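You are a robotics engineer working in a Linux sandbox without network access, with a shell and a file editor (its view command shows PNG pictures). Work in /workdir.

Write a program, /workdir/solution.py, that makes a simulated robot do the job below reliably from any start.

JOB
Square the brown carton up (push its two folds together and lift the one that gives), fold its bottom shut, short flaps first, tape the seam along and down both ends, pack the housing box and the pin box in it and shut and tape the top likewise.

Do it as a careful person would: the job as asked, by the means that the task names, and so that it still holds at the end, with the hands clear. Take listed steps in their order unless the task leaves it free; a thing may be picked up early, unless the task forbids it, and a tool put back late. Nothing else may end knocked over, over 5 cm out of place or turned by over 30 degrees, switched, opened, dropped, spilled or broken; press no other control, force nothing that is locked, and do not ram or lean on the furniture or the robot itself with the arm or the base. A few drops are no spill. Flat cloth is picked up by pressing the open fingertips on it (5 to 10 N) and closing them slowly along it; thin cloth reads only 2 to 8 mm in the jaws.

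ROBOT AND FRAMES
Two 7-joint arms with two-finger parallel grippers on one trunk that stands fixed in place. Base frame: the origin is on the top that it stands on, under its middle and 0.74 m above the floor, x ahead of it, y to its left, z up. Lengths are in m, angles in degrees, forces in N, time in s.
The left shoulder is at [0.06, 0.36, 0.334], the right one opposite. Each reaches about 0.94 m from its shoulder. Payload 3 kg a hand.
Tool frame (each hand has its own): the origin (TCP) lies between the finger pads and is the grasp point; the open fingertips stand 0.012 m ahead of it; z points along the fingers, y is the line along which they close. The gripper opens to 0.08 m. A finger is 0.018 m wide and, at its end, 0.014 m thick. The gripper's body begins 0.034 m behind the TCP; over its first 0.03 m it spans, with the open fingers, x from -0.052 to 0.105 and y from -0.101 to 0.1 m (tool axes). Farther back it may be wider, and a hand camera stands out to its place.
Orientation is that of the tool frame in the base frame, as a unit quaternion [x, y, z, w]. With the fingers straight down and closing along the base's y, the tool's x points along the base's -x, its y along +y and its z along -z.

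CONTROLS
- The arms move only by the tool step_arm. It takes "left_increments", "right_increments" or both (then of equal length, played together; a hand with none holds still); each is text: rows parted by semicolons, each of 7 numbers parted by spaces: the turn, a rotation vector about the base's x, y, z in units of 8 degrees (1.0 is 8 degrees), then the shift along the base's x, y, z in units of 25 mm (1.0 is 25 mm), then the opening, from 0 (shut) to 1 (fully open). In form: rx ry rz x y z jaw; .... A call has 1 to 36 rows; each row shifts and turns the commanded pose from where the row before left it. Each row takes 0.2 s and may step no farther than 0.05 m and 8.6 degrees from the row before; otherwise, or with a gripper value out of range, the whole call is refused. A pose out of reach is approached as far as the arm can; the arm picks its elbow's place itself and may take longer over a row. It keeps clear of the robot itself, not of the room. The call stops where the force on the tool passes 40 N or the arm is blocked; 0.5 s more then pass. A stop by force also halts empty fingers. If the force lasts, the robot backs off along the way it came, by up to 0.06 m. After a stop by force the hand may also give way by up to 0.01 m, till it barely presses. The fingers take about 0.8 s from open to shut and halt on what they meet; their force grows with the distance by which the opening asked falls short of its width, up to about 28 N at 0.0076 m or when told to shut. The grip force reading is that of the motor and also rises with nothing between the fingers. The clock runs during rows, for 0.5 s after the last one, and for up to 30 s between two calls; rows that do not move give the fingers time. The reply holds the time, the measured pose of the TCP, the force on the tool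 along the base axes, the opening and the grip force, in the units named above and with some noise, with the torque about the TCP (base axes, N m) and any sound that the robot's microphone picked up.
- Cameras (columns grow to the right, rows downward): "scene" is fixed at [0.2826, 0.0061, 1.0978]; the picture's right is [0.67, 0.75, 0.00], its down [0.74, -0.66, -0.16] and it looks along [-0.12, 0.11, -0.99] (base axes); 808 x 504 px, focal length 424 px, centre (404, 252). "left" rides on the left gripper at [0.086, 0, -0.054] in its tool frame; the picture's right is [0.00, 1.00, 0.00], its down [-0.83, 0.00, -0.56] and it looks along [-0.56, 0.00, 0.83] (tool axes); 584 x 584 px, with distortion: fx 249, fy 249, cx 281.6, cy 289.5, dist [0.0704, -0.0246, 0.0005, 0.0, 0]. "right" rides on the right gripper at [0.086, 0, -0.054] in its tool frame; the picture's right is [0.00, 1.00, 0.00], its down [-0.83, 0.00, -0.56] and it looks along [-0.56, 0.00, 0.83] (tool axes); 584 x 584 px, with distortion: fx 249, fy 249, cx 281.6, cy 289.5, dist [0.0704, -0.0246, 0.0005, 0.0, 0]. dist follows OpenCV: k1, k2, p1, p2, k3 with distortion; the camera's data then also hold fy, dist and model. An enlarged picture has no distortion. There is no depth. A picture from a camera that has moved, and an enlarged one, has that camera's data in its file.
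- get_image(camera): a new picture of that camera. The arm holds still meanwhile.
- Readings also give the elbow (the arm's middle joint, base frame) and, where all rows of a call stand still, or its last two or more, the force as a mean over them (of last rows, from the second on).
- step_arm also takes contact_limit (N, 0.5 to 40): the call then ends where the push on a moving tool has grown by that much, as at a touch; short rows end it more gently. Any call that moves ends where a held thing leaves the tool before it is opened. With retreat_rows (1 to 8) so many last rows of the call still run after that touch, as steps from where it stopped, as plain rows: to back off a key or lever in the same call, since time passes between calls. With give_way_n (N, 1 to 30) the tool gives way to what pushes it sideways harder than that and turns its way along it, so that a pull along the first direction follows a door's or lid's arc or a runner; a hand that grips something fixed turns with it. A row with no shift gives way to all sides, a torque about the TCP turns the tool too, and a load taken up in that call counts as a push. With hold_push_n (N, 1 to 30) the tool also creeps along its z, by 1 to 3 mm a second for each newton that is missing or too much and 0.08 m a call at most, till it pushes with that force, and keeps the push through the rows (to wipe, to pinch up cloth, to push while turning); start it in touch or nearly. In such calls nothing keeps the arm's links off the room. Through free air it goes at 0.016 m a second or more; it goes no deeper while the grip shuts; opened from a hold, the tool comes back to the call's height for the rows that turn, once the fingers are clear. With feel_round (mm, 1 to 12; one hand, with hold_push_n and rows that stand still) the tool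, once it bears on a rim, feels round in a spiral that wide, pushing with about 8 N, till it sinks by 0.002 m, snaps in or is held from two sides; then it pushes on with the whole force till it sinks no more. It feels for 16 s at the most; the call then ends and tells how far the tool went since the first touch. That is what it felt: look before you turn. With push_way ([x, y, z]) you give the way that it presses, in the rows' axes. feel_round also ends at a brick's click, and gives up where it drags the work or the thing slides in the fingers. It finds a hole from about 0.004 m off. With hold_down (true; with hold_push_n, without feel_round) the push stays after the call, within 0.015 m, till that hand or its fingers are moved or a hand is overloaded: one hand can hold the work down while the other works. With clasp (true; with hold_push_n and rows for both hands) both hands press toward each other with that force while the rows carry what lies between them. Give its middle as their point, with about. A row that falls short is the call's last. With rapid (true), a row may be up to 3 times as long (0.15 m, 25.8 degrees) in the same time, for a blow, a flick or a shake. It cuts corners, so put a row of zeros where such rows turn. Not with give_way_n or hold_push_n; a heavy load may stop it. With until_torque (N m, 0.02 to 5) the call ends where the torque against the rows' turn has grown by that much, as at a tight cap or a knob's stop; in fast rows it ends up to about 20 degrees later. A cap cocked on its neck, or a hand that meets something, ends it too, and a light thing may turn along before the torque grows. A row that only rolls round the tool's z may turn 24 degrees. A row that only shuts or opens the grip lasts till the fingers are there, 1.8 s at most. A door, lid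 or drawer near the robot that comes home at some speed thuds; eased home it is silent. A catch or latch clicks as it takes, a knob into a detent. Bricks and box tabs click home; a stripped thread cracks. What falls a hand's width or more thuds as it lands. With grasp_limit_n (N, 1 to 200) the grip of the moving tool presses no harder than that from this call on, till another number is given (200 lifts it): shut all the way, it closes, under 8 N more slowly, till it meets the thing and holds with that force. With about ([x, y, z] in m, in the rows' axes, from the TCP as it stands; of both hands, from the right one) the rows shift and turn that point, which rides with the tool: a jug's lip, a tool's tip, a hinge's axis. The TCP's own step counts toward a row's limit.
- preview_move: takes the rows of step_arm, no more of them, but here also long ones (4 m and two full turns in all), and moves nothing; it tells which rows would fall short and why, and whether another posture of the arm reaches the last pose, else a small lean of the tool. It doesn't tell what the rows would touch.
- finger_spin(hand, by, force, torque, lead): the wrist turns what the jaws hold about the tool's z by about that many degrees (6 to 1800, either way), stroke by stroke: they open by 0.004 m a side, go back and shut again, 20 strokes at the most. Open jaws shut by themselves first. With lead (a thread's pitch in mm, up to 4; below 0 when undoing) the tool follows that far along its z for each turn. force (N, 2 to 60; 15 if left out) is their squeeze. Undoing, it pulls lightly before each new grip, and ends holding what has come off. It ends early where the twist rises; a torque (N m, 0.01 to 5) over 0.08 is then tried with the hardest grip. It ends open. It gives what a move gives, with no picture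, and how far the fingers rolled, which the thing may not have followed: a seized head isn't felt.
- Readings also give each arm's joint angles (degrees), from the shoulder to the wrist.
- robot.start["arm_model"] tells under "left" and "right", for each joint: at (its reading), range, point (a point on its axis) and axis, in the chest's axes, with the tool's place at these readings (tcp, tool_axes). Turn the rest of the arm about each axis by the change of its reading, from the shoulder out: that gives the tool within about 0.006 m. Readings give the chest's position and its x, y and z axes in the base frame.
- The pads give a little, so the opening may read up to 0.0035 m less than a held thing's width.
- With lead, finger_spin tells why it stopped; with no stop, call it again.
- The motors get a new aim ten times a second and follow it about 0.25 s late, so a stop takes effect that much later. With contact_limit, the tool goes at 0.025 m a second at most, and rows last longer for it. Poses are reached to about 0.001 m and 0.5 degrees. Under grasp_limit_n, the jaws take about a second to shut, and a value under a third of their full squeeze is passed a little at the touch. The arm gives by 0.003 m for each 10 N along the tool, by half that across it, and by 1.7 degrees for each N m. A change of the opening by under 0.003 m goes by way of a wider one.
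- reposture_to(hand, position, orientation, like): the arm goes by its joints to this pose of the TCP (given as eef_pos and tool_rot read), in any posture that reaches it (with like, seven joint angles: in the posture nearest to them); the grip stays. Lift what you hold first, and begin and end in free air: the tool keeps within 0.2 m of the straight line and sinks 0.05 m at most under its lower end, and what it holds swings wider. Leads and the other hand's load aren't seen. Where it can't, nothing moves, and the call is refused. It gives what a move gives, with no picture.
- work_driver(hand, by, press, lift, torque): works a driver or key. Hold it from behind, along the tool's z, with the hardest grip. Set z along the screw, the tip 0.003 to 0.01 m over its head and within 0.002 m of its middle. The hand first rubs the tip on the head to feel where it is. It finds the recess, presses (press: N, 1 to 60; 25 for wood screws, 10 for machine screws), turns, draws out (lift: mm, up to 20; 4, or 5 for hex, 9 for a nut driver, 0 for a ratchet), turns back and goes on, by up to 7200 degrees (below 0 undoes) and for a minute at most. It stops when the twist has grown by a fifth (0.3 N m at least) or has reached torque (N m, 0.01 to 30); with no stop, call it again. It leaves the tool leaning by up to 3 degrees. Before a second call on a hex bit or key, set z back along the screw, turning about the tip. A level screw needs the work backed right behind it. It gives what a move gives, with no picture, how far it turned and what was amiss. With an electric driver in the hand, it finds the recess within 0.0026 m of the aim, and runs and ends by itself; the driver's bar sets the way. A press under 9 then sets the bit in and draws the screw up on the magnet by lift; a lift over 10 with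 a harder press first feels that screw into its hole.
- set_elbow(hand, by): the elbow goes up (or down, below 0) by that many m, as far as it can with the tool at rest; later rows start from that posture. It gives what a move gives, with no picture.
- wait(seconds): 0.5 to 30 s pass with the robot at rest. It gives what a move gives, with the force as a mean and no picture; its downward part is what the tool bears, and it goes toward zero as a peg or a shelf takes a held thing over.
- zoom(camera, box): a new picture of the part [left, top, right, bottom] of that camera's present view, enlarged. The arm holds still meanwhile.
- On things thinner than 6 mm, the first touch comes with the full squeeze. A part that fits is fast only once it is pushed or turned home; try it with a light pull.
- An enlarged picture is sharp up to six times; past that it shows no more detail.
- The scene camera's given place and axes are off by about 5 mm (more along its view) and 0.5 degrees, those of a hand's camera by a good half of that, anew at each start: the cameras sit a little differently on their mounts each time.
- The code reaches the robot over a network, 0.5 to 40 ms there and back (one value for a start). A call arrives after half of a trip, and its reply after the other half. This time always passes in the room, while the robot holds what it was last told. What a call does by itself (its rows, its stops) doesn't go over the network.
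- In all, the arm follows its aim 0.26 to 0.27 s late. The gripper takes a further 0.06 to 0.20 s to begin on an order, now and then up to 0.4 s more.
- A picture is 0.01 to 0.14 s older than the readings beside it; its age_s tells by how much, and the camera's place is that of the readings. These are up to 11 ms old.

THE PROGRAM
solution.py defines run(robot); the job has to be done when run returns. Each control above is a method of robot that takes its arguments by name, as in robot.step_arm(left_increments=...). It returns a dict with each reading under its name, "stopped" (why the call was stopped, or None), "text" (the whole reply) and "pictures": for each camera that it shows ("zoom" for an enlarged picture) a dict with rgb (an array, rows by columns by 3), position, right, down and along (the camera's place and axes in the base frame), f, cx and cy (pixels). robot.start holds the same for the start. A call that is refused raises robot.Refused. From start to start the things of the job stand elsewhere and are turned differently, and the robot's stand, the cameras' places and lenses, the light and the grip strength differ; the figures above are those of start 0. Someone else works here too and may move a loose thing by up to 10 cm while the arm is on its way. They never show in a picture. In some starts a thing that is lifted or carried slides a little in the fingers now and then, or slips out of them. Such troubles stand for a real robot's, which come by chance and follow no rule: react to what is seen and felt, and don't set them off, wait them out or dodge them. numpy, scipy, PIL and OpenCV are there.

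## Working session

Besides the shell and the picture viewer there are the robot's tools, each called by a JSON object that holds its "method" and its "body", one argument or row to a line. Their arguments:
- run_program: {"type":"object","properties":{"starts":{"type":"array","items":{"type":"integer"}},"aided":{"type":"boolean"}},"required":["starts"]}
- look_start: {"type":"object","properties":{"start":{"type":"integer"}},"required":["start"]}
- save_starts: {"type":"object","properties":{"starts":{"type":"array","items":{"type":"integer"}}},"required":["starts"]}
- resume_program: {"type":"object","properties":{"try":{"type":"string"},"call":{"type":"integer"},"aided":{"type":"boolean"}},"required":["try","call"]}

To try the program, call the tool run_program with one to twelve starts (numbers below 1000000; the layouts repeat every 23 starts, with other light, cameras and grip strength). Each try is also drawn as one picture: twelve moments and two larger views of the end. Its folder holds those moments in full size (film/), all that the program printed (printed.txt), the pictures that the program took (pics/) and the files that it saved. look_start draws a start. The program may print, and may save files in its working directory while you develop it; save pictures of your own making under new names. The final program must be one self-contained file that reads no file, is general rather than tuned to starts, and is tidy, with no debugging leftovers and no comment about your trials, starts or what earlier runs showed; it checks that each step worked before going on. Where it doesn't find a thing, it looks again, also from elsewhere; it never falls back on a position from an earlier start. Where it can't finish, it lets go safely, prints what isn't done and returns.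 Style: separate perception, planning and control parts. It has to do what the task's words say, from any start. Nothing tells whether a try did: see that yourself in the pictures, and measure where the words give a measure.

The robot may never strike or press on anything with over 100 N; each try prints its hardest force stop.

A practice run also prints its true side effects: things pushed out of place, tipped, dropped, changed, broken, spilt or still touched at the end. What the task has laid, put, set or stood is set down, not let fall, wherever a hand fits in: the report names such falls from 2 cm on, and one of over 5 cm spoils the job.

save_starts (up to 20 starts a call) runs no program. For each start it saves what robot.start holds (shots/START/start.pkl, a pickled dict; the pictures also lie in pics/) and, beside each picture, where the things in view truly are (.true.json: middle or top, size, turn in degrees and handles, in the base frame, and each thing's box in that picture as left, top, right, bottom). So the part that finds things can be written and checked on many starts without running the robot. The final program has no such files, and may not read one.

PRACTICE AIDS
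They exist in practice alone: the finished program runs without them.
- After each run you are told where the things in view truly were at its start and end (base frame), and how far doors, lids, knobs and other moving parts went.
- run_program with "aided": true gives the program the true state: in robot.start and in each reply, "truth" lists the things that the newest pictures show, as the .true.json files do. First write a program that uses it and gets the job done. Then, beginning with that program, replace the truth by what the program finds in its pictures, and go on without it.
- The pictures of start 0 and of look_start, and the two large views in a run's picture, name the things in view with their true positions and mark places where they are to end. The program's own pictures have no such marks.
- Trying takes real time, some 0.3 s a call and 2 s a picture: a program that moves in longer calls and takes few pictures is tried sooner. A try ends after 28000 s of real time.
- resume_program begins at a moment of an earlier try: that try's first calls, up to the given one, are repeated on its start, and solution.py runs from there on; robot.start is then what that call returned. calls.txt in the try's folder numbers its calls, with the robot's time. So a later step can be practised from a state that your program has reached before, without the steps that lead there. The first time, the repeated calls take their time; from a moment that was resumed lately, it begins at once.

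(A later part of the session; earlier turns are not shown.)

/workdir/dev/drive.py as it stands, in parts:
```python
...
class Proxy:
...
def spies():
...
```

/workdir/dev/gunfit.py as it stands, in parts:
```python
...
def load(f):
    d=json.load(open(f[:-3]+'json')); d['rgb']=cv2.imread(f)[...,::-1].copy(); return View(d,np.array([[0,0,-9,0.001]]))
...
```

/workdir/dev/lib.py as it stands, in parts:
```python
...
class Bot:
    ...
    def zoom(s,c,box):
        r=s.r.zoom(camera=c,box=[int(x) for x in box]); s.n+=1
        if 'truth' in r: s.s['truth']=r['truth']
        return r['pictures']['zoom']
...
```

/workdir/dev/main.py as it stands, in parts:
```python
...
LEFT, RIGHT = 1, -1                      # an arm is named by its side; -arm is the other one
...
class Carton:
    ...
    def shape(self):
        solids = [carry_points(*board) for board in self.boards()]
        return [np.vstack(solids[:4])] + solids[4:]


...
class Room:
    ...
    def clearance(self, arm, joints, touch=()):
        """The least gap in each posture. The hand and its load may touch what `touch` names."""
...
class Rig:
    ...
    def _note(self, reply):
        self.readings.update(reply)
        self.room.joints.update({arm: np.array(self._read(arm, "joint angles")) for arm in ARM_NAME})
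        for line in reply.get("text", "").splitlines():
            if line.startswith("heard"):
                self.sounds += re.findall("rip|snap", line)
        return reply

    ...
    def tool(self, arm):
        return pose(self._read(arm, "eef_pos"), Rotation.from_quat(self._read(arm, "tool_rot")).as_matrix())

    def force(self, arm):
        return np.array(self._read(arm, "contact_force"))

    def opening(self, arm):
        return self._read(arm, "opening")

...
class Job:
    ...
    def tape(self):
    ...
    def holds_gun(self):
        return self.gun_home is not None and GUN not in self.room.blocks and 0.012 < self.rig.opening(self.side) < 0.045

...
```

View /workdir/runs/109_start161/film.png

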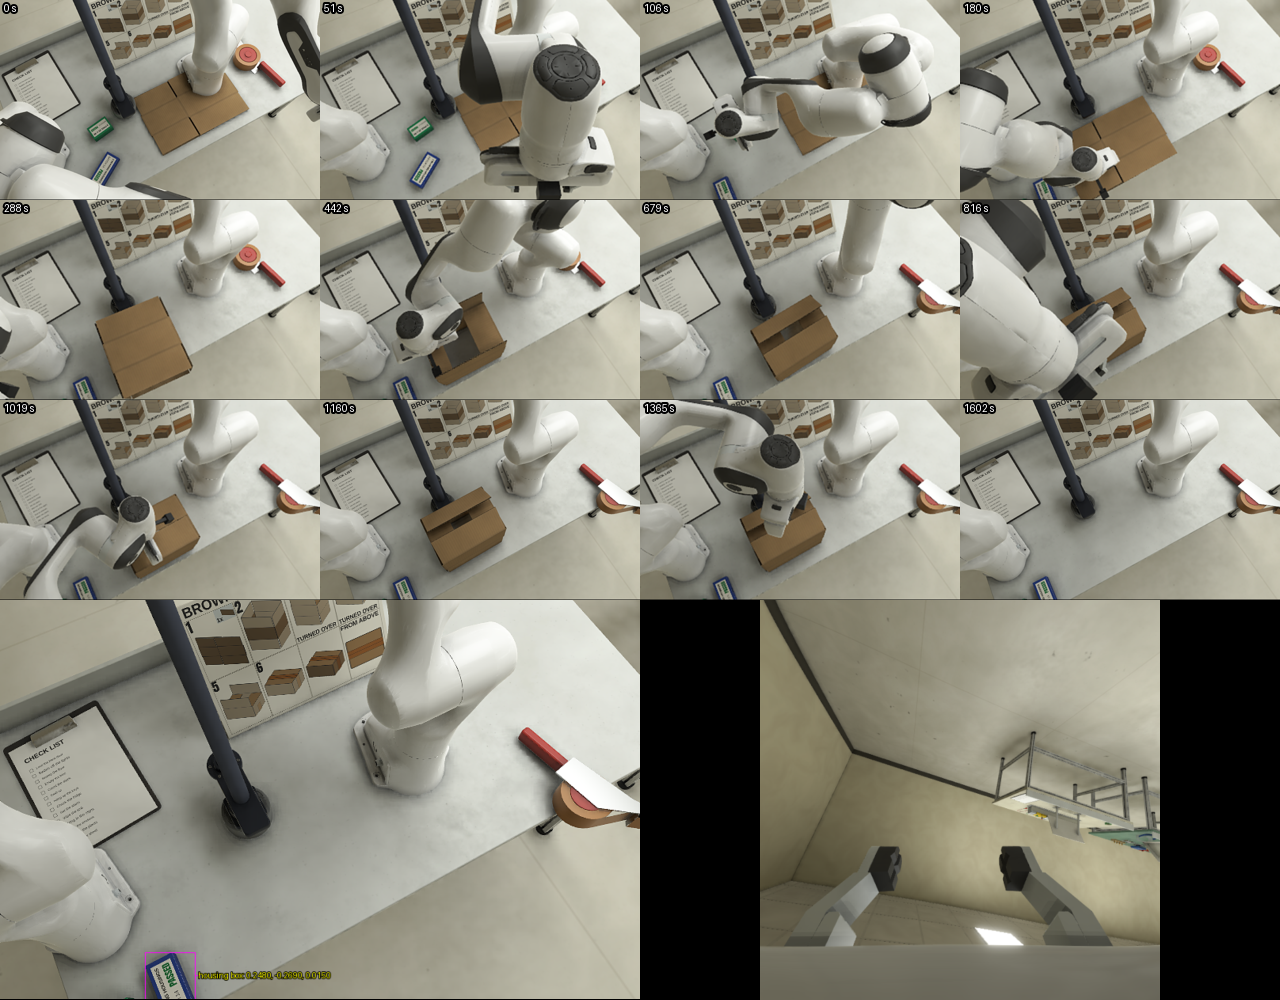

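```bash
cd /workdir && sed -n 8,33p dev/drive.py | cut -c1-330; for r in 109_start162 109_start167 109_start168 107_start138; do n=$(grep -n "find_gun" runs/$r/log.txt | head -1 | cut -d: -f1); echo $r; sed -n "$n,$((n+32))p" runs/$r/log.txt | grep " l p.* g[0-9]" | sed 's/ r p.*q\[/ q[/; s/the force on the tool changed by as much.*/TOUCH/' | cut -c1-170 | head -5; done; sed -n 286,318p runs/109_start161/calls.txt | tr '\n' ';'
```

```text
    def __init__(s,robot,n0=0,verbose=False):
        s._r=robot; s.n=n0; s.start=robot.start; s.Refused=robot.Refused; s.truth=robot.start.get('truth'); s.verbose=verbose; s.t=robot.start['time_s']; s.pic=0
    def __getattr__(s,name):
        f=getattr(s._r,name)
        def call(**kw):
            try: r=f(**kw)
            except s.Refused as e:
                print(f'   [{s.n}] REFUSED {name} {str(e)[:60]}',*(refusal(kw) if name=='reposture_to' else ())); raise
            s.n+=1; s.t=r.get('time_s',s.t)
            if name in('get_image','zoom'):
                s.pic+=1
                if 'truth' in r: s.truth=r['truth']
                if kw.get('camera')=='scene': print(f'   [{s.n}|pic{s.pic}] scene',truth('carton'))
            extra=[l[:260] for l in r.get('text','').split('\n') if name in('step_arm','reposture_to','wait') and l and not l.startswith(('time_s','left_','right_','chest')) and 'so far' not in l and 'joints allow' not in l]
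            if name=='step_arm' and (s.verbose or [e for e in extra if 'as much as' not in e]):
                hs=[h for h in('left','right') if h+'_increments' in kw or np.linalg.norm(r.get(h+'_contact_force',0))>8]
                print(f'   [{s.n}]',*[f"{h[0]} p{np.round(r[h+'_eef_pos'],4).tolist()} F{r[h+'_contact_force']} o{r[h+'_opening']}{' T%s'%r[h+'_wrist_torque'][0] if r[h+'_grasp_force']>15 else ''}{' M%s'%np.round(r[h+'_mean force'],1).tolist() if h+'_mean force' in r else ''}{' g%.0f'%r[h+'_grasp_force'] if r[h+'_grasp_force']>1
            elif name=='reposture_to' and (hs:=[h for h in('left','right') if np.linalg.norm(r.get(h+'_contact_force',0))>8]): print(f'   [{s.n}]',*[f"{h[0]} p{np.round(r[h+'_eef_pos'],4).tolist()} F{r[h+'_contact_force']} rp" for h in hs],*extra)
            elif extra and name!='step_arm': print(f'   [{s.n}] {name}',*extra)
            if PEEK[0] and name=='step_arm' and JOB[0].holds_gun() and abs(JOB[0].rig.tool(JOB[0].side)[1,3])<0.4: peek(s,r)
            return r
        return call
PEEK=[False]
def peek(s,r):
    job=JOB[0]; job.rig._note(r); T={}
    for c in('scene',ARM_NAME[-job.side]):
109_start162
   [339] l p[0.1148, 0.5595, 0.0197] F[1.2, 0.0, 0.5] o0.0219 T0.07 M[-0.1, 0.5, 0.9] g42 q[-28, 29, -45, 156, -136, -13, -104] q[-35, 68, 102, 151, -69, 76, -158] 
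   [340] l p[0.1174, 0.5587, 0.0724] F[-0.3, 0.0, -3.8] o0.0219 T0.08 g42 q[-5, 26, -66, 157, -146, -22, -92] q[-35, 68, 102, 151, -69, 76, -158] 
   [347] l p[0.1712, 0.3357, 0.2494] F[3.9, 2.1, -4.5] o0.0219 T0.28 g42 q[-12, -10, 8, 159, 9, 111, -40] q[-35, 68, 102, 151, -69, 76, -158] 
   [348] l p[0.1713, 0.328, 0.2496] F[2.1, -1.0, -4.8] o0.0219 T0.04 g42 q[-11, -10, 8, 159, 10, 111, -40] q[-35, 68, 102, 151, -69, 76, -158] {'contact_limit': 2.5} stop
   [349] l p[0.171, 0.3226, 0.2493] F[0.4, 7.7, -1.9] o0.0219 T0.81 M[1.3, 5.0, -3.9] g41 q[-11, -10, 9, 159, 11, 111, -38] q[-35, 68, 102, 151, -69, 76, -158] {'hold_pus
109_start167
   [320] l p[0.1173, 0.5592, 0.0197] F[-0.5, 0.2, -0.3] o0.0219 T0.13 M[-0.2, 0.4, 0.7] g32 q[-27, 29, -46, 156, -135, -13, -105] q[-35, 67, 102, 152, -69, 76, -158] 
   [321] l p[0.1167, 0.5576, 0.0716] F[0.5, 0.0, -4.3] o0.0219 T0.12 g31 q[-6, 26, -67, 157, -145, -22, -94] q[-35, 67, 102, 152, -69, 76, -158] 
   [322] l p[0.1526, 0.5578, 0.0923] F[0.4, 0.3, -3.9] o0.0219 T0.07 g30 q[-15, 14, -60, 157, -148, -24, -111] q[-35, 67, 102, 152, -69, 76, -158] 
   [334] l p[0.1706, 0.3327, 0.2496] F[3.8, 1.9, -3.7] o0.0219 T0.32 g31 q[-12, -10, 8, 159, 10, 111, -40] q[-35, 67, 102, 152, -69, 76, -158] 
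   [335] l p[0.1707, 0.3324, 0.2495] F[2.3, -0.3, -2.9] o0.0219 T0.01 g31 q[-12, -10, 8, 159, 10, 111, -40] q[-35, 67, 102, 152, -69, 76, -158] {'contact_limit': 2.5} sto
109_start168
   [295] l p[0.1177, 0.5583, 0.0189] F[-0.3, -1.2, 0.0] o0.0223 T0.16 M[-0.4, 0.1, 0.8] g39 q[-28, 29, -46, 156, -134, -13, -106] q[-35, 67, 102, 151, -68, 76, -157] 
   [296] l p[0.1178, 0.5564, 0.0721] F[-0.2, -0.3, -3.9] o0.0223 T0.15 g40 q[-5, 26, -67, 157, -144, -22, -95] q[-35, 67, 102, 151, -68, 76, -157] 
   [305] l p[0.1738, 0.3336, 0.2487] F[-0.6, 0.0, -3.8] o0.0223 T0.06 g39 q[-5, -9, 1, 158, 9, 111, -40] q[-35, 67, 102, 151, -68, 76, -157] 
   [306] l p[0.1741, 0.3284, 0.2496] F[-0.9, 1.0, -4.0] o0.0223 T0.19 g39 q[-4, -9, 2, 158, 10, 111, -39] q[-35, 67, 102, 151, -68, 76, -157] {'contact_limit': 2.5} heard
   [307] l p[0.1749, 0.3254, 0.2495] F[-0.2, 7.1, -3.5] o0.0223 T0.89 M[-0.1, 6.3, -3.4] g39 q[-4, -9, 2, 158, 10, 111, -38] q[-35, 67, 102, 151, -68, 76, -157] {'hold_pu
107_start138
   [294] l p[0.1171, 0.6071, 0.0191] F[-0.9, -0.9, 3.5] o0.0219 T-0.02 M[-0.6, -0.5, 2.6] g26 q[-32, 33, -43, 146, -143, -18, -97] q[-35, 67, 102, 151, -68, 76, -157] 
   [295] l p[0.1171, 0.6079, 0.0716] F[0.3, -0.2, -4.2] o0.0219 T0.12 g27 q[-18, 29, -57, 147, -151, -26, -89] q[-35, 67, 102, 151, -68, 76, -157] 
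   [296] l p[0.1579, 0.6136, 0.0901] F[-0.4, 0.0, -4.2] o0.0219 T0.17 g27 q[-18, 19, -56, 149, -149, -24, -91] q[-35, 67, 102, 151, -68, 76, -157] 
   [307] l p[0.1763, 0.3356, 0.2496] F[-0.4, -0.1, -4.3] o0.0219 T0.06 g28 q[-8, -8, 4, 158, 8, 111, -40] q[-35, 67, 102, 151, -68, 75, -157] 
   [308] l p[0.1766, 0.3249, 0.2494] F[0.3, 1.4, -4.7] o0.0219 T0.31 g27 q[-7, -8, 5, 158, 10, 111, -39] q[-35, 67, 102, 151, -68, 76, -157] {'contact_limit': 2.5} heard:
286 607.4 s step_arm;287 609.5 s step_arm;288 612.0 s step_arm;289 614.1 s step_arm;290 616.8 s reposture_to;291 619.1 s reposture_to;292 620.8 s reposture_to;293 622.5 s reposture_to;294 624.2 s reposture_to;295 625.7 s reposture_to;296 627.2 s reposture_to;297 628.8 s step_arm;298 632.1 s step_arm;299 633.8 s step_arm;300 637.0 s step_arm;301 638.6 s reposture_to;302 640.1 s reposture_to;303 642.4 s reposture_to;304 644.9 s reposture_to;305 646.6 s reposture_to;306 654.0 s reposture_to;307 655.6 s reposture_to;308 657.6 s reposture_to;309 659.8 s reposture_to;310 660.8 s reposture_to;311 662.4 s step_arm;312 663.5 s reposture_to;313 664.6 s reposture_to;314 665.7 s reposture_to;315 666.9 s reposture_to;316 668.2 s step_arm;317 669.9 s step_arm;318 670.7 s reposture_to;
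```

```bash
cd /workdir && cat > solution.py <<'E'
import sys,pickle; sys.path.insert(0,'/workdir/dev'); import drive, main
from main import *
def run(robot):
    drive.spies()
    k,n,job=pickle.load(open('/workdir/runs/109_start161/state_6.pkl','rb')); P=drive.P=drive.Proxy(robot,n,False); job.rig.robot=P; drive.JOB[0]=job; drive.QUIET[0]=False
    rig=job.rig; J=rig._judge
    def judge(reply,exact=True):
        rig._note(reply)
        if job.holds_gun():
            print(P.n,rig.tool(LEFT)[:3,3].round(3),'F',rig.force(LEFT),'T',reply['left_wrist_torque'],'o',rig.opening(LEFT),np.round(rig.room.joints[LEFT]).astype(int),'gap %.3f'%rig.room.clearance(LEFT,rig.room.joints[LEFT][None])[0])
        return J(reply,exact)
    rig._judge=judge
    def stop(d):
        robot.get_image(camera='scene'); robot.get_image(camera='left'); robot.get_image(camera='right'); robot.zoom(camera='scene',box=[330,60,730,360])
        pickle.dump(rig.room,open('room.pkl','wb')); raise KeyError
    job.meet_wall=stop
    try: job.tape()
    except KeyError: pass
E
sed -n 176,186p runs/109_start161/log.txt | cut -c1-200
```

```text
== 6 tape the bottom call 245 t 516
   [248|pic25] fit_carton [0.197, -0.006, -0.202, -1.888, 94.483, 94.625, 46.94, 46.916] a0.98 v1.00 | :[0.284, -0.009, 0.137],90.0 fB:46 fT:0 inside:[0.197, -0.009, 0.181],90.0 kB:47 kT:2 kW:92 lB:94
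   [252] r p[0.1974, -0.006, 0.3145] F[0.0, -0.1, 0.9] o0.0798 M[0.1, -0.1, -0.1] q[50, -30, 18, 150, 10, 59, -30] 
   [253] r p[0.1965, -0.006, 0.2565] F[-0.7, -0.3, 0.1] o0.0798 q[50, -25, 20, 155, 11, 49, -29] {'contact_limit': 10}
   [254] r p[0.1968, -0.0063, 0.2442] F[0.5, 0.6, 0.4] o0.0799 q[50, -23, 20, 156, 11, 47, -29] {'contact_limit': 2.5} stopped in row 8 (right hand): the force on the tool changed by as much as was as
   [255] r p[0.1968, -0.006, 0.2392] F[-0.2, -0.3, 3.1] o0.0799 M[0.0, 0.0, 2.3] q[50, -23, 20, 156, 11, 46, -29] {'hold_push_n': 5}
   [256] r p[0.1996, 0.0502, 0.2348] F[-1.9, 1.2, 2.0] o0.0799 q[49, -12, 23, 147, 7, 44, -26] {'hold_push_n': 5}
   [257] r p[0.2004, 0.0493, 0.304] F[-0.1, -0.2, -0.4] o0.0798 q[49, -19, 21, 142, 8, 56, -27] 
   [260|pic26] fit_carton [0.199, 0.047, 3.9, -2.19, 94.457, 94.625, 46.306, 46.207] a0.98 v1.00 | :[0.286, 0.049, 0.137],94.0 fB:46 fT:1 inside:[0.199, 0.043, 0.181],94.0 kB:47 kT:1 kW:92 lB:94 lT:0 
   [265] r p[0.2032, -0.003, 0.2931] F[1.0, 0.5, -0.3] o0.0798 M[0.1, 0.1, -0.2] q[-36, 69, 116, 146, -57, 86, -160] 
   [266] r p[0.2014, -0.0029, 0.2723] F[-0.7, -0.7, 0.0] o0.0798 q[-36, 68, 113, 147, -59, 84, -160] 
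```

{"method": "resume_program", "body": {
  "try": "109_start161",
  "call": 245,
  "aided": true
}}

```text
start 161: the program ran to its end; ended at 646 s after 73 calls; force stops 0; side effects: dp carton back bottom is still touched; dp carton front bottom is still touched; dp gun is still touched; picture: runs/110_start161/film.png
truly, at the start (base frame, m): housing box middle [0.196, -0.172, 0.015], turned -57.0 degrees; brown carton inside top [0.16, 0.165, 0.089], turned 90.0 degrees; pin box middle [0.043, -0.122, 0.02], turned -80.0 degrees; brown carton right bottom flap middle [0.205, 0.37, 0.005], turned to -0.0 degrees (shut 90.0, open 0.0); brown carton back bottom flap middle [0.209, 0.335, 0.012], turned to 0.0 degrees (shut 90.0, open 0.0); red tape gun middle [0.086, 0.586, 0.029], turned -170.0 degrees; brown carton back wall middle [0.115, 0.335, 0.012], turned to 178.0 degrees (shut 90.0, open 0.0)
truly, at the end (base frame, m): brown carton middle [0.287, 0.05, 0.136], turned 94.0 degrees; housing box middle [0.248, -0.269, 0.015], turned 180.0 degrees; brown carton inside top [0.2, 0.044, 0.181], turned 94.0 degrees; brown carton left bottom flap middle [0.207, -0.031, 0.18], turned to 94.2 degrees (shut 90.0, open 0.0); red tape gun middle [0.182, 0.326, 0.213], turned -86.0 degrees; brown carton front bottom flap middle [0.244, 0.047, 0.187], turned to 90.4 degrees (shut 90.0, open 0.0); brown carton back bottom flap middle [0.156, 0.048, 0.187], turned to 90.4 degrees (shut 90.0, open 0.0); brown carton left wall middle [0.208, -0.074, 0.136], turned to 87.7 degrees (shut 90.0, open 0.0); brown carton back wall middle [0.113, 0.045, 0.136], turned to 92.3 degrees (shut 90.0, open 0.0); brown carton right bottom flap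 middle [0.193, 0.126, 0.179], turned to 95.1 degrees (shut 90.0, open 0.0); brown carton left top flap middle [0.208, -0.074, 0.047], turned to 0.0 degrees (shut 90.0, open 0.0); brown carton right wall middle [0.192, 0.169, 0.136], turned to 87.7 degrees (shut 90.0, open 0.0); brown carton front top flap middle [0.285, 0.05, 0.043], turned to 2.0 degrees (shut 90.0, open 0.0)
truly, parts that move: brown carton right bottom flap turns from 90 (shut) to 0 (open) degrees: -0 at the start, -0 to 164.9 on the way, 95.1 at the end; brown carton back bottom flap turns from 90 (shut) to 0 (open) degrees: 0 at the start, 0 to 90.4 on the way, 90.4 at the end; brown carton back wall turns from 90 (shut) to 0 (open) degrees: 178 at the start, 45 to 178 on the way, 92.3 at the end; brown carton left bottom flap turns from 90 (shut) to 0 (open) degrees: 0 at the start, 0 to 165.5 on the way, 94.2 at the end; brown carton left wall turns from 90 (shut) to 0 (open) degrees: 2 at the start, 2 to 135 on the way, 87.7 at the end; brown carton front bottom flap turns from 90 (shut) to 0 (open) degrees: 0 at the start, 0 to 90.4 on the way, 90.4 at the end; brown carton left top flap turns from 90 (shut) to 0 (open) degrees: 0 at the start, 0 to 0 on the way, 0 at the end; brown carton front top flap turns from 90 (shut) to 0 (open) degrees: 0 at the start, 0 to 3.9 on the way, 2 at the end
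1.1  0.  -4.2] T [0.18, -0.22, 0.03] o 0.022 [ -14   40  -62  143 -152  -19  -94] gap 0.033
   [300] REFUSED reposture_to it found no way there; nothing moved left [-14, 40, -62, 143, -152, -19, -94] [29, -3, -82, 153, -159, -8, -143] jm:5.000 dex:0.008 base:0.115@0/10 s24-6 self:0.075@9/10 s16-1 other:0.153@0/10 s0-25
301 [0.17  0.672 0.102] F [ 0.5 -0.7 -3.6] T [-0.05, -0.26, -0.02] o 0.022 [   2   23  -70  146 -154  -15 -115] gap 0.073
   [302] r p[0.2033, -0.0017, 0.2004] F[-0.7, -2.5, 10.5] rp
302 [0.137 0.703 0.107] F [ 0.8  0.4 -4.1] T [0.01, -0.29, -0.01] o 0.022 [   0   23  -77  149 -140   -9 -134] gap 0.076
   [303] r p[0.2034, -0.0018, 0.2008] F[-1.1, -2.7, 12.1] rp
303 [0.085 0.731 0.115] F [-1.1  0.3 -3.1] T [0.03, -0.24, -0.01] o 0.022 [  -2   22  -84  152 -129   -3 -152] gap 0.068
   [304] r p[0.2035, -0.0018, 0.2008] F[-0.5, -0.8, 8.4] rp
304 [0.131 0.779 0.116] F [ 0.4 -0.5 -3.2] T [0.14, -0.25, 0.0] o 0.022 [  -3   19  -74  150 -111   13 -137] gap 0.059
   [305] r p[0.2035, -0.0018, 0.2008] F[-0.3, -1.5, 9.2] rp
305 [0.163 0.797 0.126] F [ 0.4  0.6 -4.3] T [0.17, -0.12, 0.01] o 0.022 [  -4   16  -63  149  -93   30 -122] gap 0.053
   [306] r p[0.2035, -0.0018, 0.2008] F[-1.6, -1.6, 12.6] rp
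306 [0.184 0.782 0.139] F [-0.5  0.  -3.7] T [0.23, -0.08, -0.01] o 0.022 [  -6   13  -53  148  -75   46 -106] gap 0.043
   [307] r p[0.2035, -0.0018, 0.2008] F[-0.4, -2.1, 11.9] rp
307 [0.2   0.732 0.154] F [-0.7 -0.8 -3.8] T [0.17, 0.03, 0.02] o 0.022 [ -7  10 -42 147 -58  63 -91] gap 0.044
   [308] r p[0.2035, -0.0017, 0.2008] F[-0.3, -2.5, 13.2] rp
308 [0.213 0.655 0.172] F [-0.8 -0.5 -4.6] T [0.11, 0.09, 0.03] o 0.022 [ -9   7 -30 146 -40  79 -75] gap 0.056
   [309] r p[0.2035, -0.0017, 0.2008] F[-0.7, -1.1, 10.9] rp
309 [0.228 0.555 0.204] F [ 0.3 -0.7 -4.5] T [0.1, 0.07, 0.01] o 0.022 [ -4   4 -26 144 -22  96 -60] gap 0.079
   [310] r p[0.2035, -0.0017, 0.2008] F[-0.8, -2.0, 10.1] rp
310 [0.241 0.449 0.256] F [-0.7  0.7 -4.2] T [0.1, 0.06, 0.0] o 0.022 [  0   0 -21 143  -5 113 -45] gap 0.081
   [311] r p[0.2035, -0.0017, 0.2008] F[-0.1, -1.7, 9.9] rp
311 [0.211 0.391 0.254] F [ 0.3 -0.6 -3.6] T [0.09, 0.04, -0.01] o 0.022 [ -8  -5  -6 151   1 112 -43] gap 0.051
   [312] r p[0.2036, -0.0017, 0.2008] F[-0.8, -2.5, 11.8] rp
312 [0.171 0.347 0.25 ] F [ 0.9  0.9 -2.9] T [0.14, -0.12, -0.02] o 0.022 [-12 -10   6 159   7 111 -41] gap 0.007
313 [0.172 0.335 0.25 ] F [ 2.7  1.5 -4.5] T [0.24, -0.19, -0.03] o 0.022 [-11  -9   7 159   9 111 -40] gap -0.004
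```

```bash
cd /workdir; ls runs/110_start161/pics/*.png | tail -4; python3 - <<'E'
import cv2,glob,numpy as np
fs=sorted(glob.glob('/workdir/runs/110_start161/pics/*.png'))[-4:]
ims=[cv2.imread(f) for f in fs[1:]]
ims=[cv2.resize(i,(int(i.shape[1]*480/i.shape[0]),480)) for i in ims]
cv2.imwrite('/workdir/view/a.png',np.hstack(ims))
E
sed -n 128,200p src/a_base.py; cat dev/sc.py | head -40
```

```text
runs/110_start161/pics/363_scene.png
runs/110_start161/pics/364_left.png
runs/110_start161/pics/365_right.png
runs/110_start161/pics/366_zoom.png
REST = vec(0, -40, 0, 100, 0, 80, -20)   # high above the table, out of the other arm's way
JAW_SPAN, FINGER_TIP, FINGER_THICKNESS, FINGER_HALF_WIDTH = 0.08, 0.012, 0.014, 0.009

# Spheres (x, y, z, radius) that cover the hand (tool frame) and the fixed parts (base frame).
HAND_SPHERES = np.array([[0, y, -0.066, 0.034] for y in (-0.068, -0.034, 0, 0.034, 0.068)]
                        + [[0.088, 0, -0.058, 0.02], [0.055, 0, -0.07, 0.014], [-0.04, 0, -0.064, 0.02]]
                        + [[0, y, -0.012, 0.014] for y in (-0.045, 0, 0.045)])
BASE_SPHERES = np.array([[x, y, z, r] for y in (-0.36, 0.36) for x, z, r in (
    (0.06, 0.05, 0.094), (0.06, 0.12, 0.088), (0.06, 0.19, 0.056), (0.06, 0.26, 0.056), (-0.02, 0.06, 0.08))])
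POST_SPHERES = np.array([[0, 0, 0.03, 0.055], [0, 0, 0.08, 0.055], [0.03, 0, 0.14, 0.035],
                         [-0.03, 0, 0.14, 0.04], [-0.09, 0, 0.14, 0.04], [-0.15, 0, 0.95, 0.1]]
                        + [[0.018 - 0.24 * z, 0, z, 0.03] for z in np.arange(0.18, 0.9, 0.04)])
WEB, ELBOW, FORE, WRIST, HAND, LOAD = 5, 7, 9, 14, 20, 31      # where these parts begin in an arm's list of spheres
NO_LOAD = np.zeros((0, 4))


def _about(axis, radians):
    i, j = (axis + 1) % 3, (axis + 2) % 3
    result = np.zeros(np.shape(radians) + (3, 3))
    result[..., axis, axis] = 1
    result[..., i, i] = result[..., j, j] = np.cos(radians)
    result[..., j, i] = np.sin(radians)
    result[..., i, j] = -result[..., j, i]
    return result


class Chain:
    """The right arm's links for one posture or for an array of postures."""

    def __init__(self, joints):
        angles = np.radians(np.asarray(joints, float))
        self.turns = [_about(2, angles[..., 0])]
        for i in range(1, 7):
            self.turns.append(self.turns[-1] @ _about(1 if i % 2 else 2, angles[..., i]))
        upper, fore, wrist = self.turns[2], self.turns[3], self.turns[5]
        self.elbow = SHOULDER + upper[..., 2] * UPPER_ARM + upper[..., 0] * ELBOW_STEP
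        self.wrist = self.elbow - fore[..., 0] * ELBOW_STEP + fore[..., 2] * FOREARM
        self.flange = self.wrist - wrist[..., 0] * WRIST_STEP
        self.tcp = self.flange + wrist[..., 2] * TOOL_LENGTH
        self.axes = np.stack([r[..., 1 if i % 2 else 2] for i, r in enumerate(self.turns)], -2)

    def jacobian(self):
        shoulder = np.broadcast_to(SHOULDER, self.tcp.shape)
        pivots = np.stack([shoulder] * 3 + [self.elbow, self.wrist, self.wrist, self.flange], -2)
        shifts = np.cross(self.axes, self.tcp[..., None, :] - pivots)
        return np.concatenate([shifts, 0.3 * self.axes], -1).swapaxes(-1, -2)


def tool_pose(arm, joints):
    chain = Chain(joints)
    return mirrored(pose(chain.tcp, chain.turns[6]), -arm)


def arm_spheres(arm, joints, load=NO_LOAD):
    """Centres and radii of the spheres that cover an arm, its hand and what the hand holds."""
    chain = Chain(joints)
    _, lift, upper, bend, fore, side, roll = np.moveaxis(chain.axes, -2, 0)
    links = ([(SHOULDER + lift * d, 0.065) for d in (0.06, -0.06)]
             + [(SHOULDER + upper * d, 0.06) for d in (0.1, 0.17, 0.24)]
             + [(SHOULDER + upper * 0.075 + lift * d, 0.058) for d in (0.045, -0.045)]
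             + [(chain.elbow + bend * d, 0.062) for d in (0.05, -0.05)]
             + [(chain.wrist - fore * d + side * s, r) for d, s, r in (
                 (0.31, 0, 0.06), (0.23, 0, 0.06), (0.17, 0.05, 0.045), (0.12, 0.08, 0.035),
                 (0.06, 0.08, 0.04), (0, 0.075, 0.052), (0, 0, 0.055))]
             + [(chain.flange + roll * d, 0.047) for d in (-0.04, 0.01, 0.06, 0.09)])
    flip = vec(1, -arm, 1)
    held = np.vstack([HAND_SPHERES, load])
    on_tool = chain.tcp[..., None, :] + (held[:, :3] * flip) @ chain.turns[6].swapaxes(-1, -2)
    centres = np.concatenate([np.stack([c for c, _ in links], -2), on_tool], -2)
    return centres * flip, np.r_[[r for _, r in links], held[:, 3]]


def joint_margin(joints):
from main import *
import time,sys
np.set_printoptions(precision=4,suppress=True,linewidth=200)
LF={2:(0.529,-0.25,-90),3:(0.559,-0.073,-87),4:(0.537,-0.137,-85),5:(0.523,-0.193,-91),10:(0.498,-0.187,-78),11:(0.471,-0.053,-87),12:(0.566,-0.134,-90),13:(0.453,-0.284,-93),15:(0.49,-0.091,-76)}
def leaf(k):
    x,y,yaw=LF[k]; return [Block.around(flat_pose(x,y,yaw+90)@pose((-0.0965,0,0),turn(Y,28)),cuboid((0,-0.21,0),(0.03,0.21,0.3)))]
def mkroom(side,boxes=True):
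    r=Room({1:REST,-1:REST})
    if side<0: r.blocks.update({k:leaf(k) for k in (10,11,13,15)})
    if boxes: r.blocks.update(h=[Block.around(flat_pose(0.215,-side*0.295,0),box_shape(BOX_SIZE['housing box'])[0])],p=[Block.around(flat_pose(0.215,-side*0.385,0),box_shape(BOX_SIZE['pin box'])[0])])
    return r
def say(o): return 'none' if not o else f"{o[0].score:.2f} n{sum(x.score>0.5 for x in o)} {o[0].path[0].round().astype(int).tolist()}->{o[0].path[-1].round().astype(int).tolist()}"
def parts(room,arm,o,touch=()):
    P=o.path; S=P[::3]; C,r=arm_spheres(arm,S,room.loads[arm]); f=np.vstack([BASE_SPHERES,POST_SPHERES])
    g=lambda a,b:(C[:,a:b],r[a:b])
    d=dict(jm=joint_margin(P).min(),dex=np.linalg.svd(Chain(S).jacobian(),compute_uv=False)[:,-1].min(),base=sphere_gap(*g(ELBOW,LOAD),BASE_SPHERES[:,:3],BASE_SPHERES[:,3]).min()-FOOT_GAP,post=sphere_gap(*g(2,None),POST_SPHERES[:,:3],POST_SPHERES[:,3]).min(),self=sphere_gap(*g(12,None),*g(0,5)).min(),web=sphere_gap(*g(HAND,None),*g(5,7)).min(),fold=sphere_gap(*g(HAND,None),*g(FORE,WRIST)).min(),tab=(C[:,:HAND,2]-r[:HAND]).min(),htab=(C[:,HAND:HAND+8,2]-r[HAND:HAND+8]).min())
    oc,orr=arm_spheres(-arm,np.atleast_2d(room.joints[-arm]),room.loads[-arm]); d['other']=sphere_gap(C,r-ARM_GAP*(np.arange(len(r))>=LOAD),oc.reshape(-1,3),np.tile(orr+ARM_GAP*(np.arange(len(orr))<LOAD),len(oc))).min()
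    for k,b in room.blocks.items(): d[k]=min(x.gaps(*g(0,HAND if k in touch else None)).min() for x in b)
    return ' '.join(f'{k}:{v:.3f}' for k,v in d.items() if k in('jm','dex') or v<0.035)
def best(room,arm,way,touch=(),**kw):
    o=options(room,arm,way,touch,**kw); return say(o)+(' '+parts(room,arm,o[0],touch) if o else '')

import json
def layout(s):
    T={}
    for c in('scene','left','right'):
        for x in json.load(open(f'/workdir/shots/{s}/pics/000_{c}.true.json'))['things']: T[x['name']]=x
    return T
def fr(t): return flat_pose(*t['centre'][:2],t['yaw'])

def who(room,arm,o):
    C,r=arm_spheres(arm,o.path,room.loads[arm]); out=[]
    def mn(a,b,c,rr,tag,off=0):
        d=np.linalg.norm(C[:,a:b,None]-c[...,None,:,:],axis=-1)-r[a:b,None]-rr; t,i,j=np.unravel_index(d.argmin(),d.shape); out.append(f'{tag}:{d.min()-off:.3f}@{t}/{len(C)} s{i+a}-{j}')
    mn(7,None,BASE_SPHERES[:,:3],BASE_SPHERES[:,3],'base'); mn(12,None,C[:,:5],r[:5],'self')
    oc,orr=arm_spheres(-arm,room.joints[-arm],room.loads[-arm]); mn(0,None,oc,orr,'other',ARM_GAP)
    return ' '.join(out)
```

View /workdir/view/a.png

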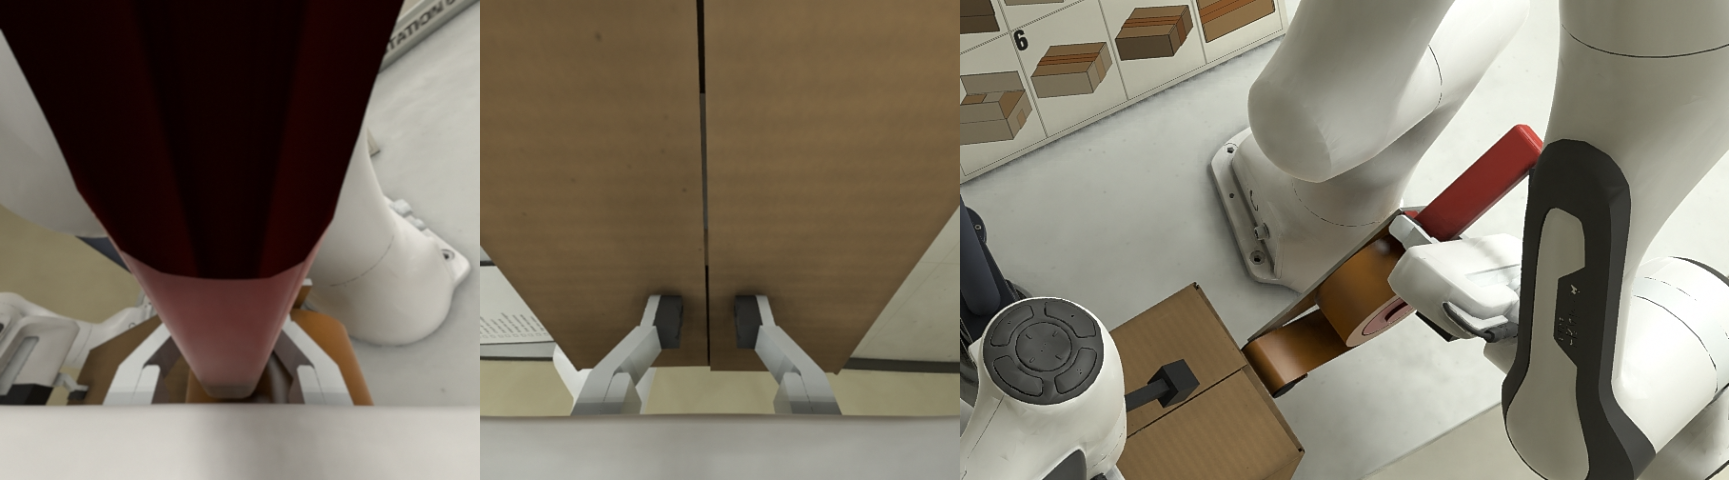

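```bash
cd /workdir && grep -n "fit_carton\|While\|thud\|REFUSED" runs/109_start161/log.txt | sed -n '8,60p' | cut -c1-150; tail -22 runs/109_start161/log.txt | sed 's/ q\[[^]]*\]//; s/the force on the tool changed by as much.*/TOUCH/' | cut -c1-200
```

```text
175:   [245|pic24] fit_carton [0.197, -0.006, -0.307, -1.911, 94.535, 94.67, 47.426, 47.166] a0.98 v1.00 | :[0.284, -0.009, 0.137],90.0 fB:46 fT:0 ins
177:   [248|pic25] fit_carton [0.197, -0.006, -0.202, -1.888, 94.483, 94.625, 46.94, 46.916] a0.98 v1.00 | :[0.284, -0.009, 0.137],90.0 fB:46 fT:0 ins
184:   [260|pic26] fit_carton [0.199, 0.047, 3.9, -2.19, 94.457, 94.625, 46.306, 46.207] a0.98 v1.00 | :[0.286, 0.049, 0.137],94.0 fB:46 fT:1 inside:[
219:While trying to tape the bottom: the roller found no wall.
223:   [310] REFUSED reposture_to it found no way there; nothing moved left [-39, -7, -14, 166, 112, 30, -55] [-66, 18, 5, 148, 152, -25, -24] jm:7.50
232:   [329|pic28] fit_carton [0.201, 0.039, 4.4, -2.2, 94.413, 94.577, 54.055, 55.164] a1.00 v1.00 | :[0.288, 0.043, 0.137],94.0 fB:53 fT:1 inside:[0
239:   [339|pic29] fit_carton [0.2, 0.047, 2.54, -1.716, 94.396, 94.577, 52.57, 53.586] a0.99 v1.00 | :[0.287, 0.048, 0.137],92.0 fB:54 fT:1 inside:[0
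270:While trying to tape the bottom: the tape gun is nowhere to be seen.
273:   [401|pic42] fit_carton [0.155, 0.021, 2.197, -1.861, 94.379, 94.508, 53.92, 55.408] a0.99 v1.00 | :[0.243, 0.022, 0.137],92.0 fB:54 fT:0 inside
280:   [411|pic43] fit_carton [0.199, 0.049, 1.378, -2.311, 94.386, 94.508, 53.223, 53.522] a1.00 v1.00 | :[0.286, 0.048, 0.137],91.0 fB:54 fT:2 insid
311:While trying to tape the bottom: the tape gun is nowhere to be seen.
314:   [472|pic56] fit_carton [0.166, 0.033, 2.648, -1.989, 94.34, 94.443, 53.681, 55.307] a0.98 v1.00 | :[0.253, 0.034, 0.137],93.0 fB:54 fT:0 inside
321:   [482|pic57] fit_carton [0.199, 0.049, 1.202, -2.214, 94.334, 94.443, 52.949, 53.212] a1.00 v1.00 | :[0.286, 0.048, 0.137],91.0 fB:54 fT:2 insid
352:While trying to tape the bottom: the tape gun is nowhere to be seen.
355:   [545|pic70] fit_carton [0.154, 0.024, 1.692, -1.985, 94.31, 94.377, 53.773, 55.168] a0.99 v1.00 | :[0.241, 0.023, 0.137],92.0 fB:54 fT:0 inside
362:   [555|pic71] fit_carton [0.198, 0.049, 2.106, -2.261, 94.294, 94.377, 52.875, 53.135] a1.00 v1.00 | :[0.285, 0.049, 0.137],92.0 fB:54 fT:2 insid
393:While trying to tape the bottom: the tape gun is nowhere to be seen.
396:   [617|pic84] fit_carton [0.153, 0.023, 2.188, -1.985, 94.269, 94.308, 53.675, 55.083] a0.99 v1.00 | :[0.24, 0.023, 0.137],92.0 fB:54 fT:0 inside
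403:   [627|pic85] fit_carton [0.199, 0.049, 1.402, -2.282, 94.245, 94.308, 53.236, 52.869] a1.00 v1.00 | :[0.285, 0.048, 0.137],91.0 fB:54 fT:2 insid
434:While trying to tape the bottom: the tape gun is nowhere to be seen.
437:   [691|pic98] fit_carton [0.153, 0.021, 1.393, -2.035, 94.227, 94.241, 53.608, 55.015] a0.99 v1.00 | :[0.241, 0.02, 0.137],91.0 fB:54 fT:0 inside
444:   [703|pic99] fit_carton [0.198, 0.049, 2.506, -2.51, 94.209, 94.241, 53.137, 52.822] a0.99 v1.00 | :[0.285, 0.049, 0.137],92.0 fB:54 fT:2 inside
475:While trying to tape the bottom: the tape gun is nowhere to be seen.
478:   [767|pic112] fit_carton [0.154, 0.023, 2.947, -2.028, 94.189, 94.167, 53.894, 55.35] a0.99 v1.00 | :[0.241, 0.025, 0.137],93.0 fB:54 fT:0 insid
485:   [779|pic113] fit_carton [0.198, 0.049, 0.634, -2.133, 94.191, 94.167, 53.156, 53.701] a1.00 v1.00 | :[0.285, 0.047, 0.137],91.0 fB:54 fT:2 insi
504:   [802] reposture_to heard: thud
517:While trying to tape the bottom: the tape gun is nowhere to be seen.
   [796] r p[0.1999, -0.0005, 0.2006] F[-0.3, -2.8, 13.2] rp
   [797] r p[0.1999, -0.0005, 0.2006] F[1.2, -2.7, 12.6] rp
   [798|pic114] find_gun [0.0, 0.0, 0.0] a0.00 v0.00 | redtapegun:[0.267, 0.622, 0.027],11.0,t176
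   [799] r p[0.1999, -0.0005, 0.2006] F[-0.3, -2.7, 12.1] rp
   [800] r p[0.1999, -0.0004, 0.2006] F[1.1, -2.4, 11.7] rp
   [802] reposture_to heard: thud
   [807|pic115] scene :[0.587, -0.209, -0.616],-111.0 inside:[0.66, -0.145, -0.62],-111.0
   [807|pic115] find_gun [0.218, 0.591, 178.485] a0.24 v1.00 | 
   [810|pic116] find_gun [0.0, 0.0, 0.0] a0.00 v0.00 | 
   [812|pic117] find_gun [0.0, 0.0, 0.0] a0.00 v0.00 | 
   [814|pic118] find_gun [0.0, 0.0, 0.0] a0.00 v0.00 | 
   [816|pic119] find_gun [0.208, 0.61, 166.606] a0.27 v1.00 | 
   [819|pic120] find_gun [0.0, 0.0, 0.0] a0.00 v0.00 | 
   [824|pic121] find_gun [0.0, 0.0, 0.0] a0.00 v0.00 | 
   [826|pic122] find_gun [0.207, 0.595, 225.173] a0.50 v0.50 | 
   [828|pic123] find_gun [0.0, 0.0, 0.0] a0.00 v0.00 | 
   [830|pic124] find_gun [0.0, 0.0, 0.0] a0.00 v0.00 | 
   [833|pic125] find_gun [0.0, 0.0, 0.0] a0.00 v0.00 | 
While trying to tape the bottom: the tape gun is nowhere to be seen.
   [836] l p[0.4116, 0.3603, 0.7903] F[-0.1, 0.8, -0.3] o0.08 M[-0.1, -0.2, -0.1] 
   [837] r p[0.4121, -0.3594, 0.7907] F[0.1, 0.7, -0.5] o0.0601 M[0.1, 0.1, 0.0] 
GAVE UP
```

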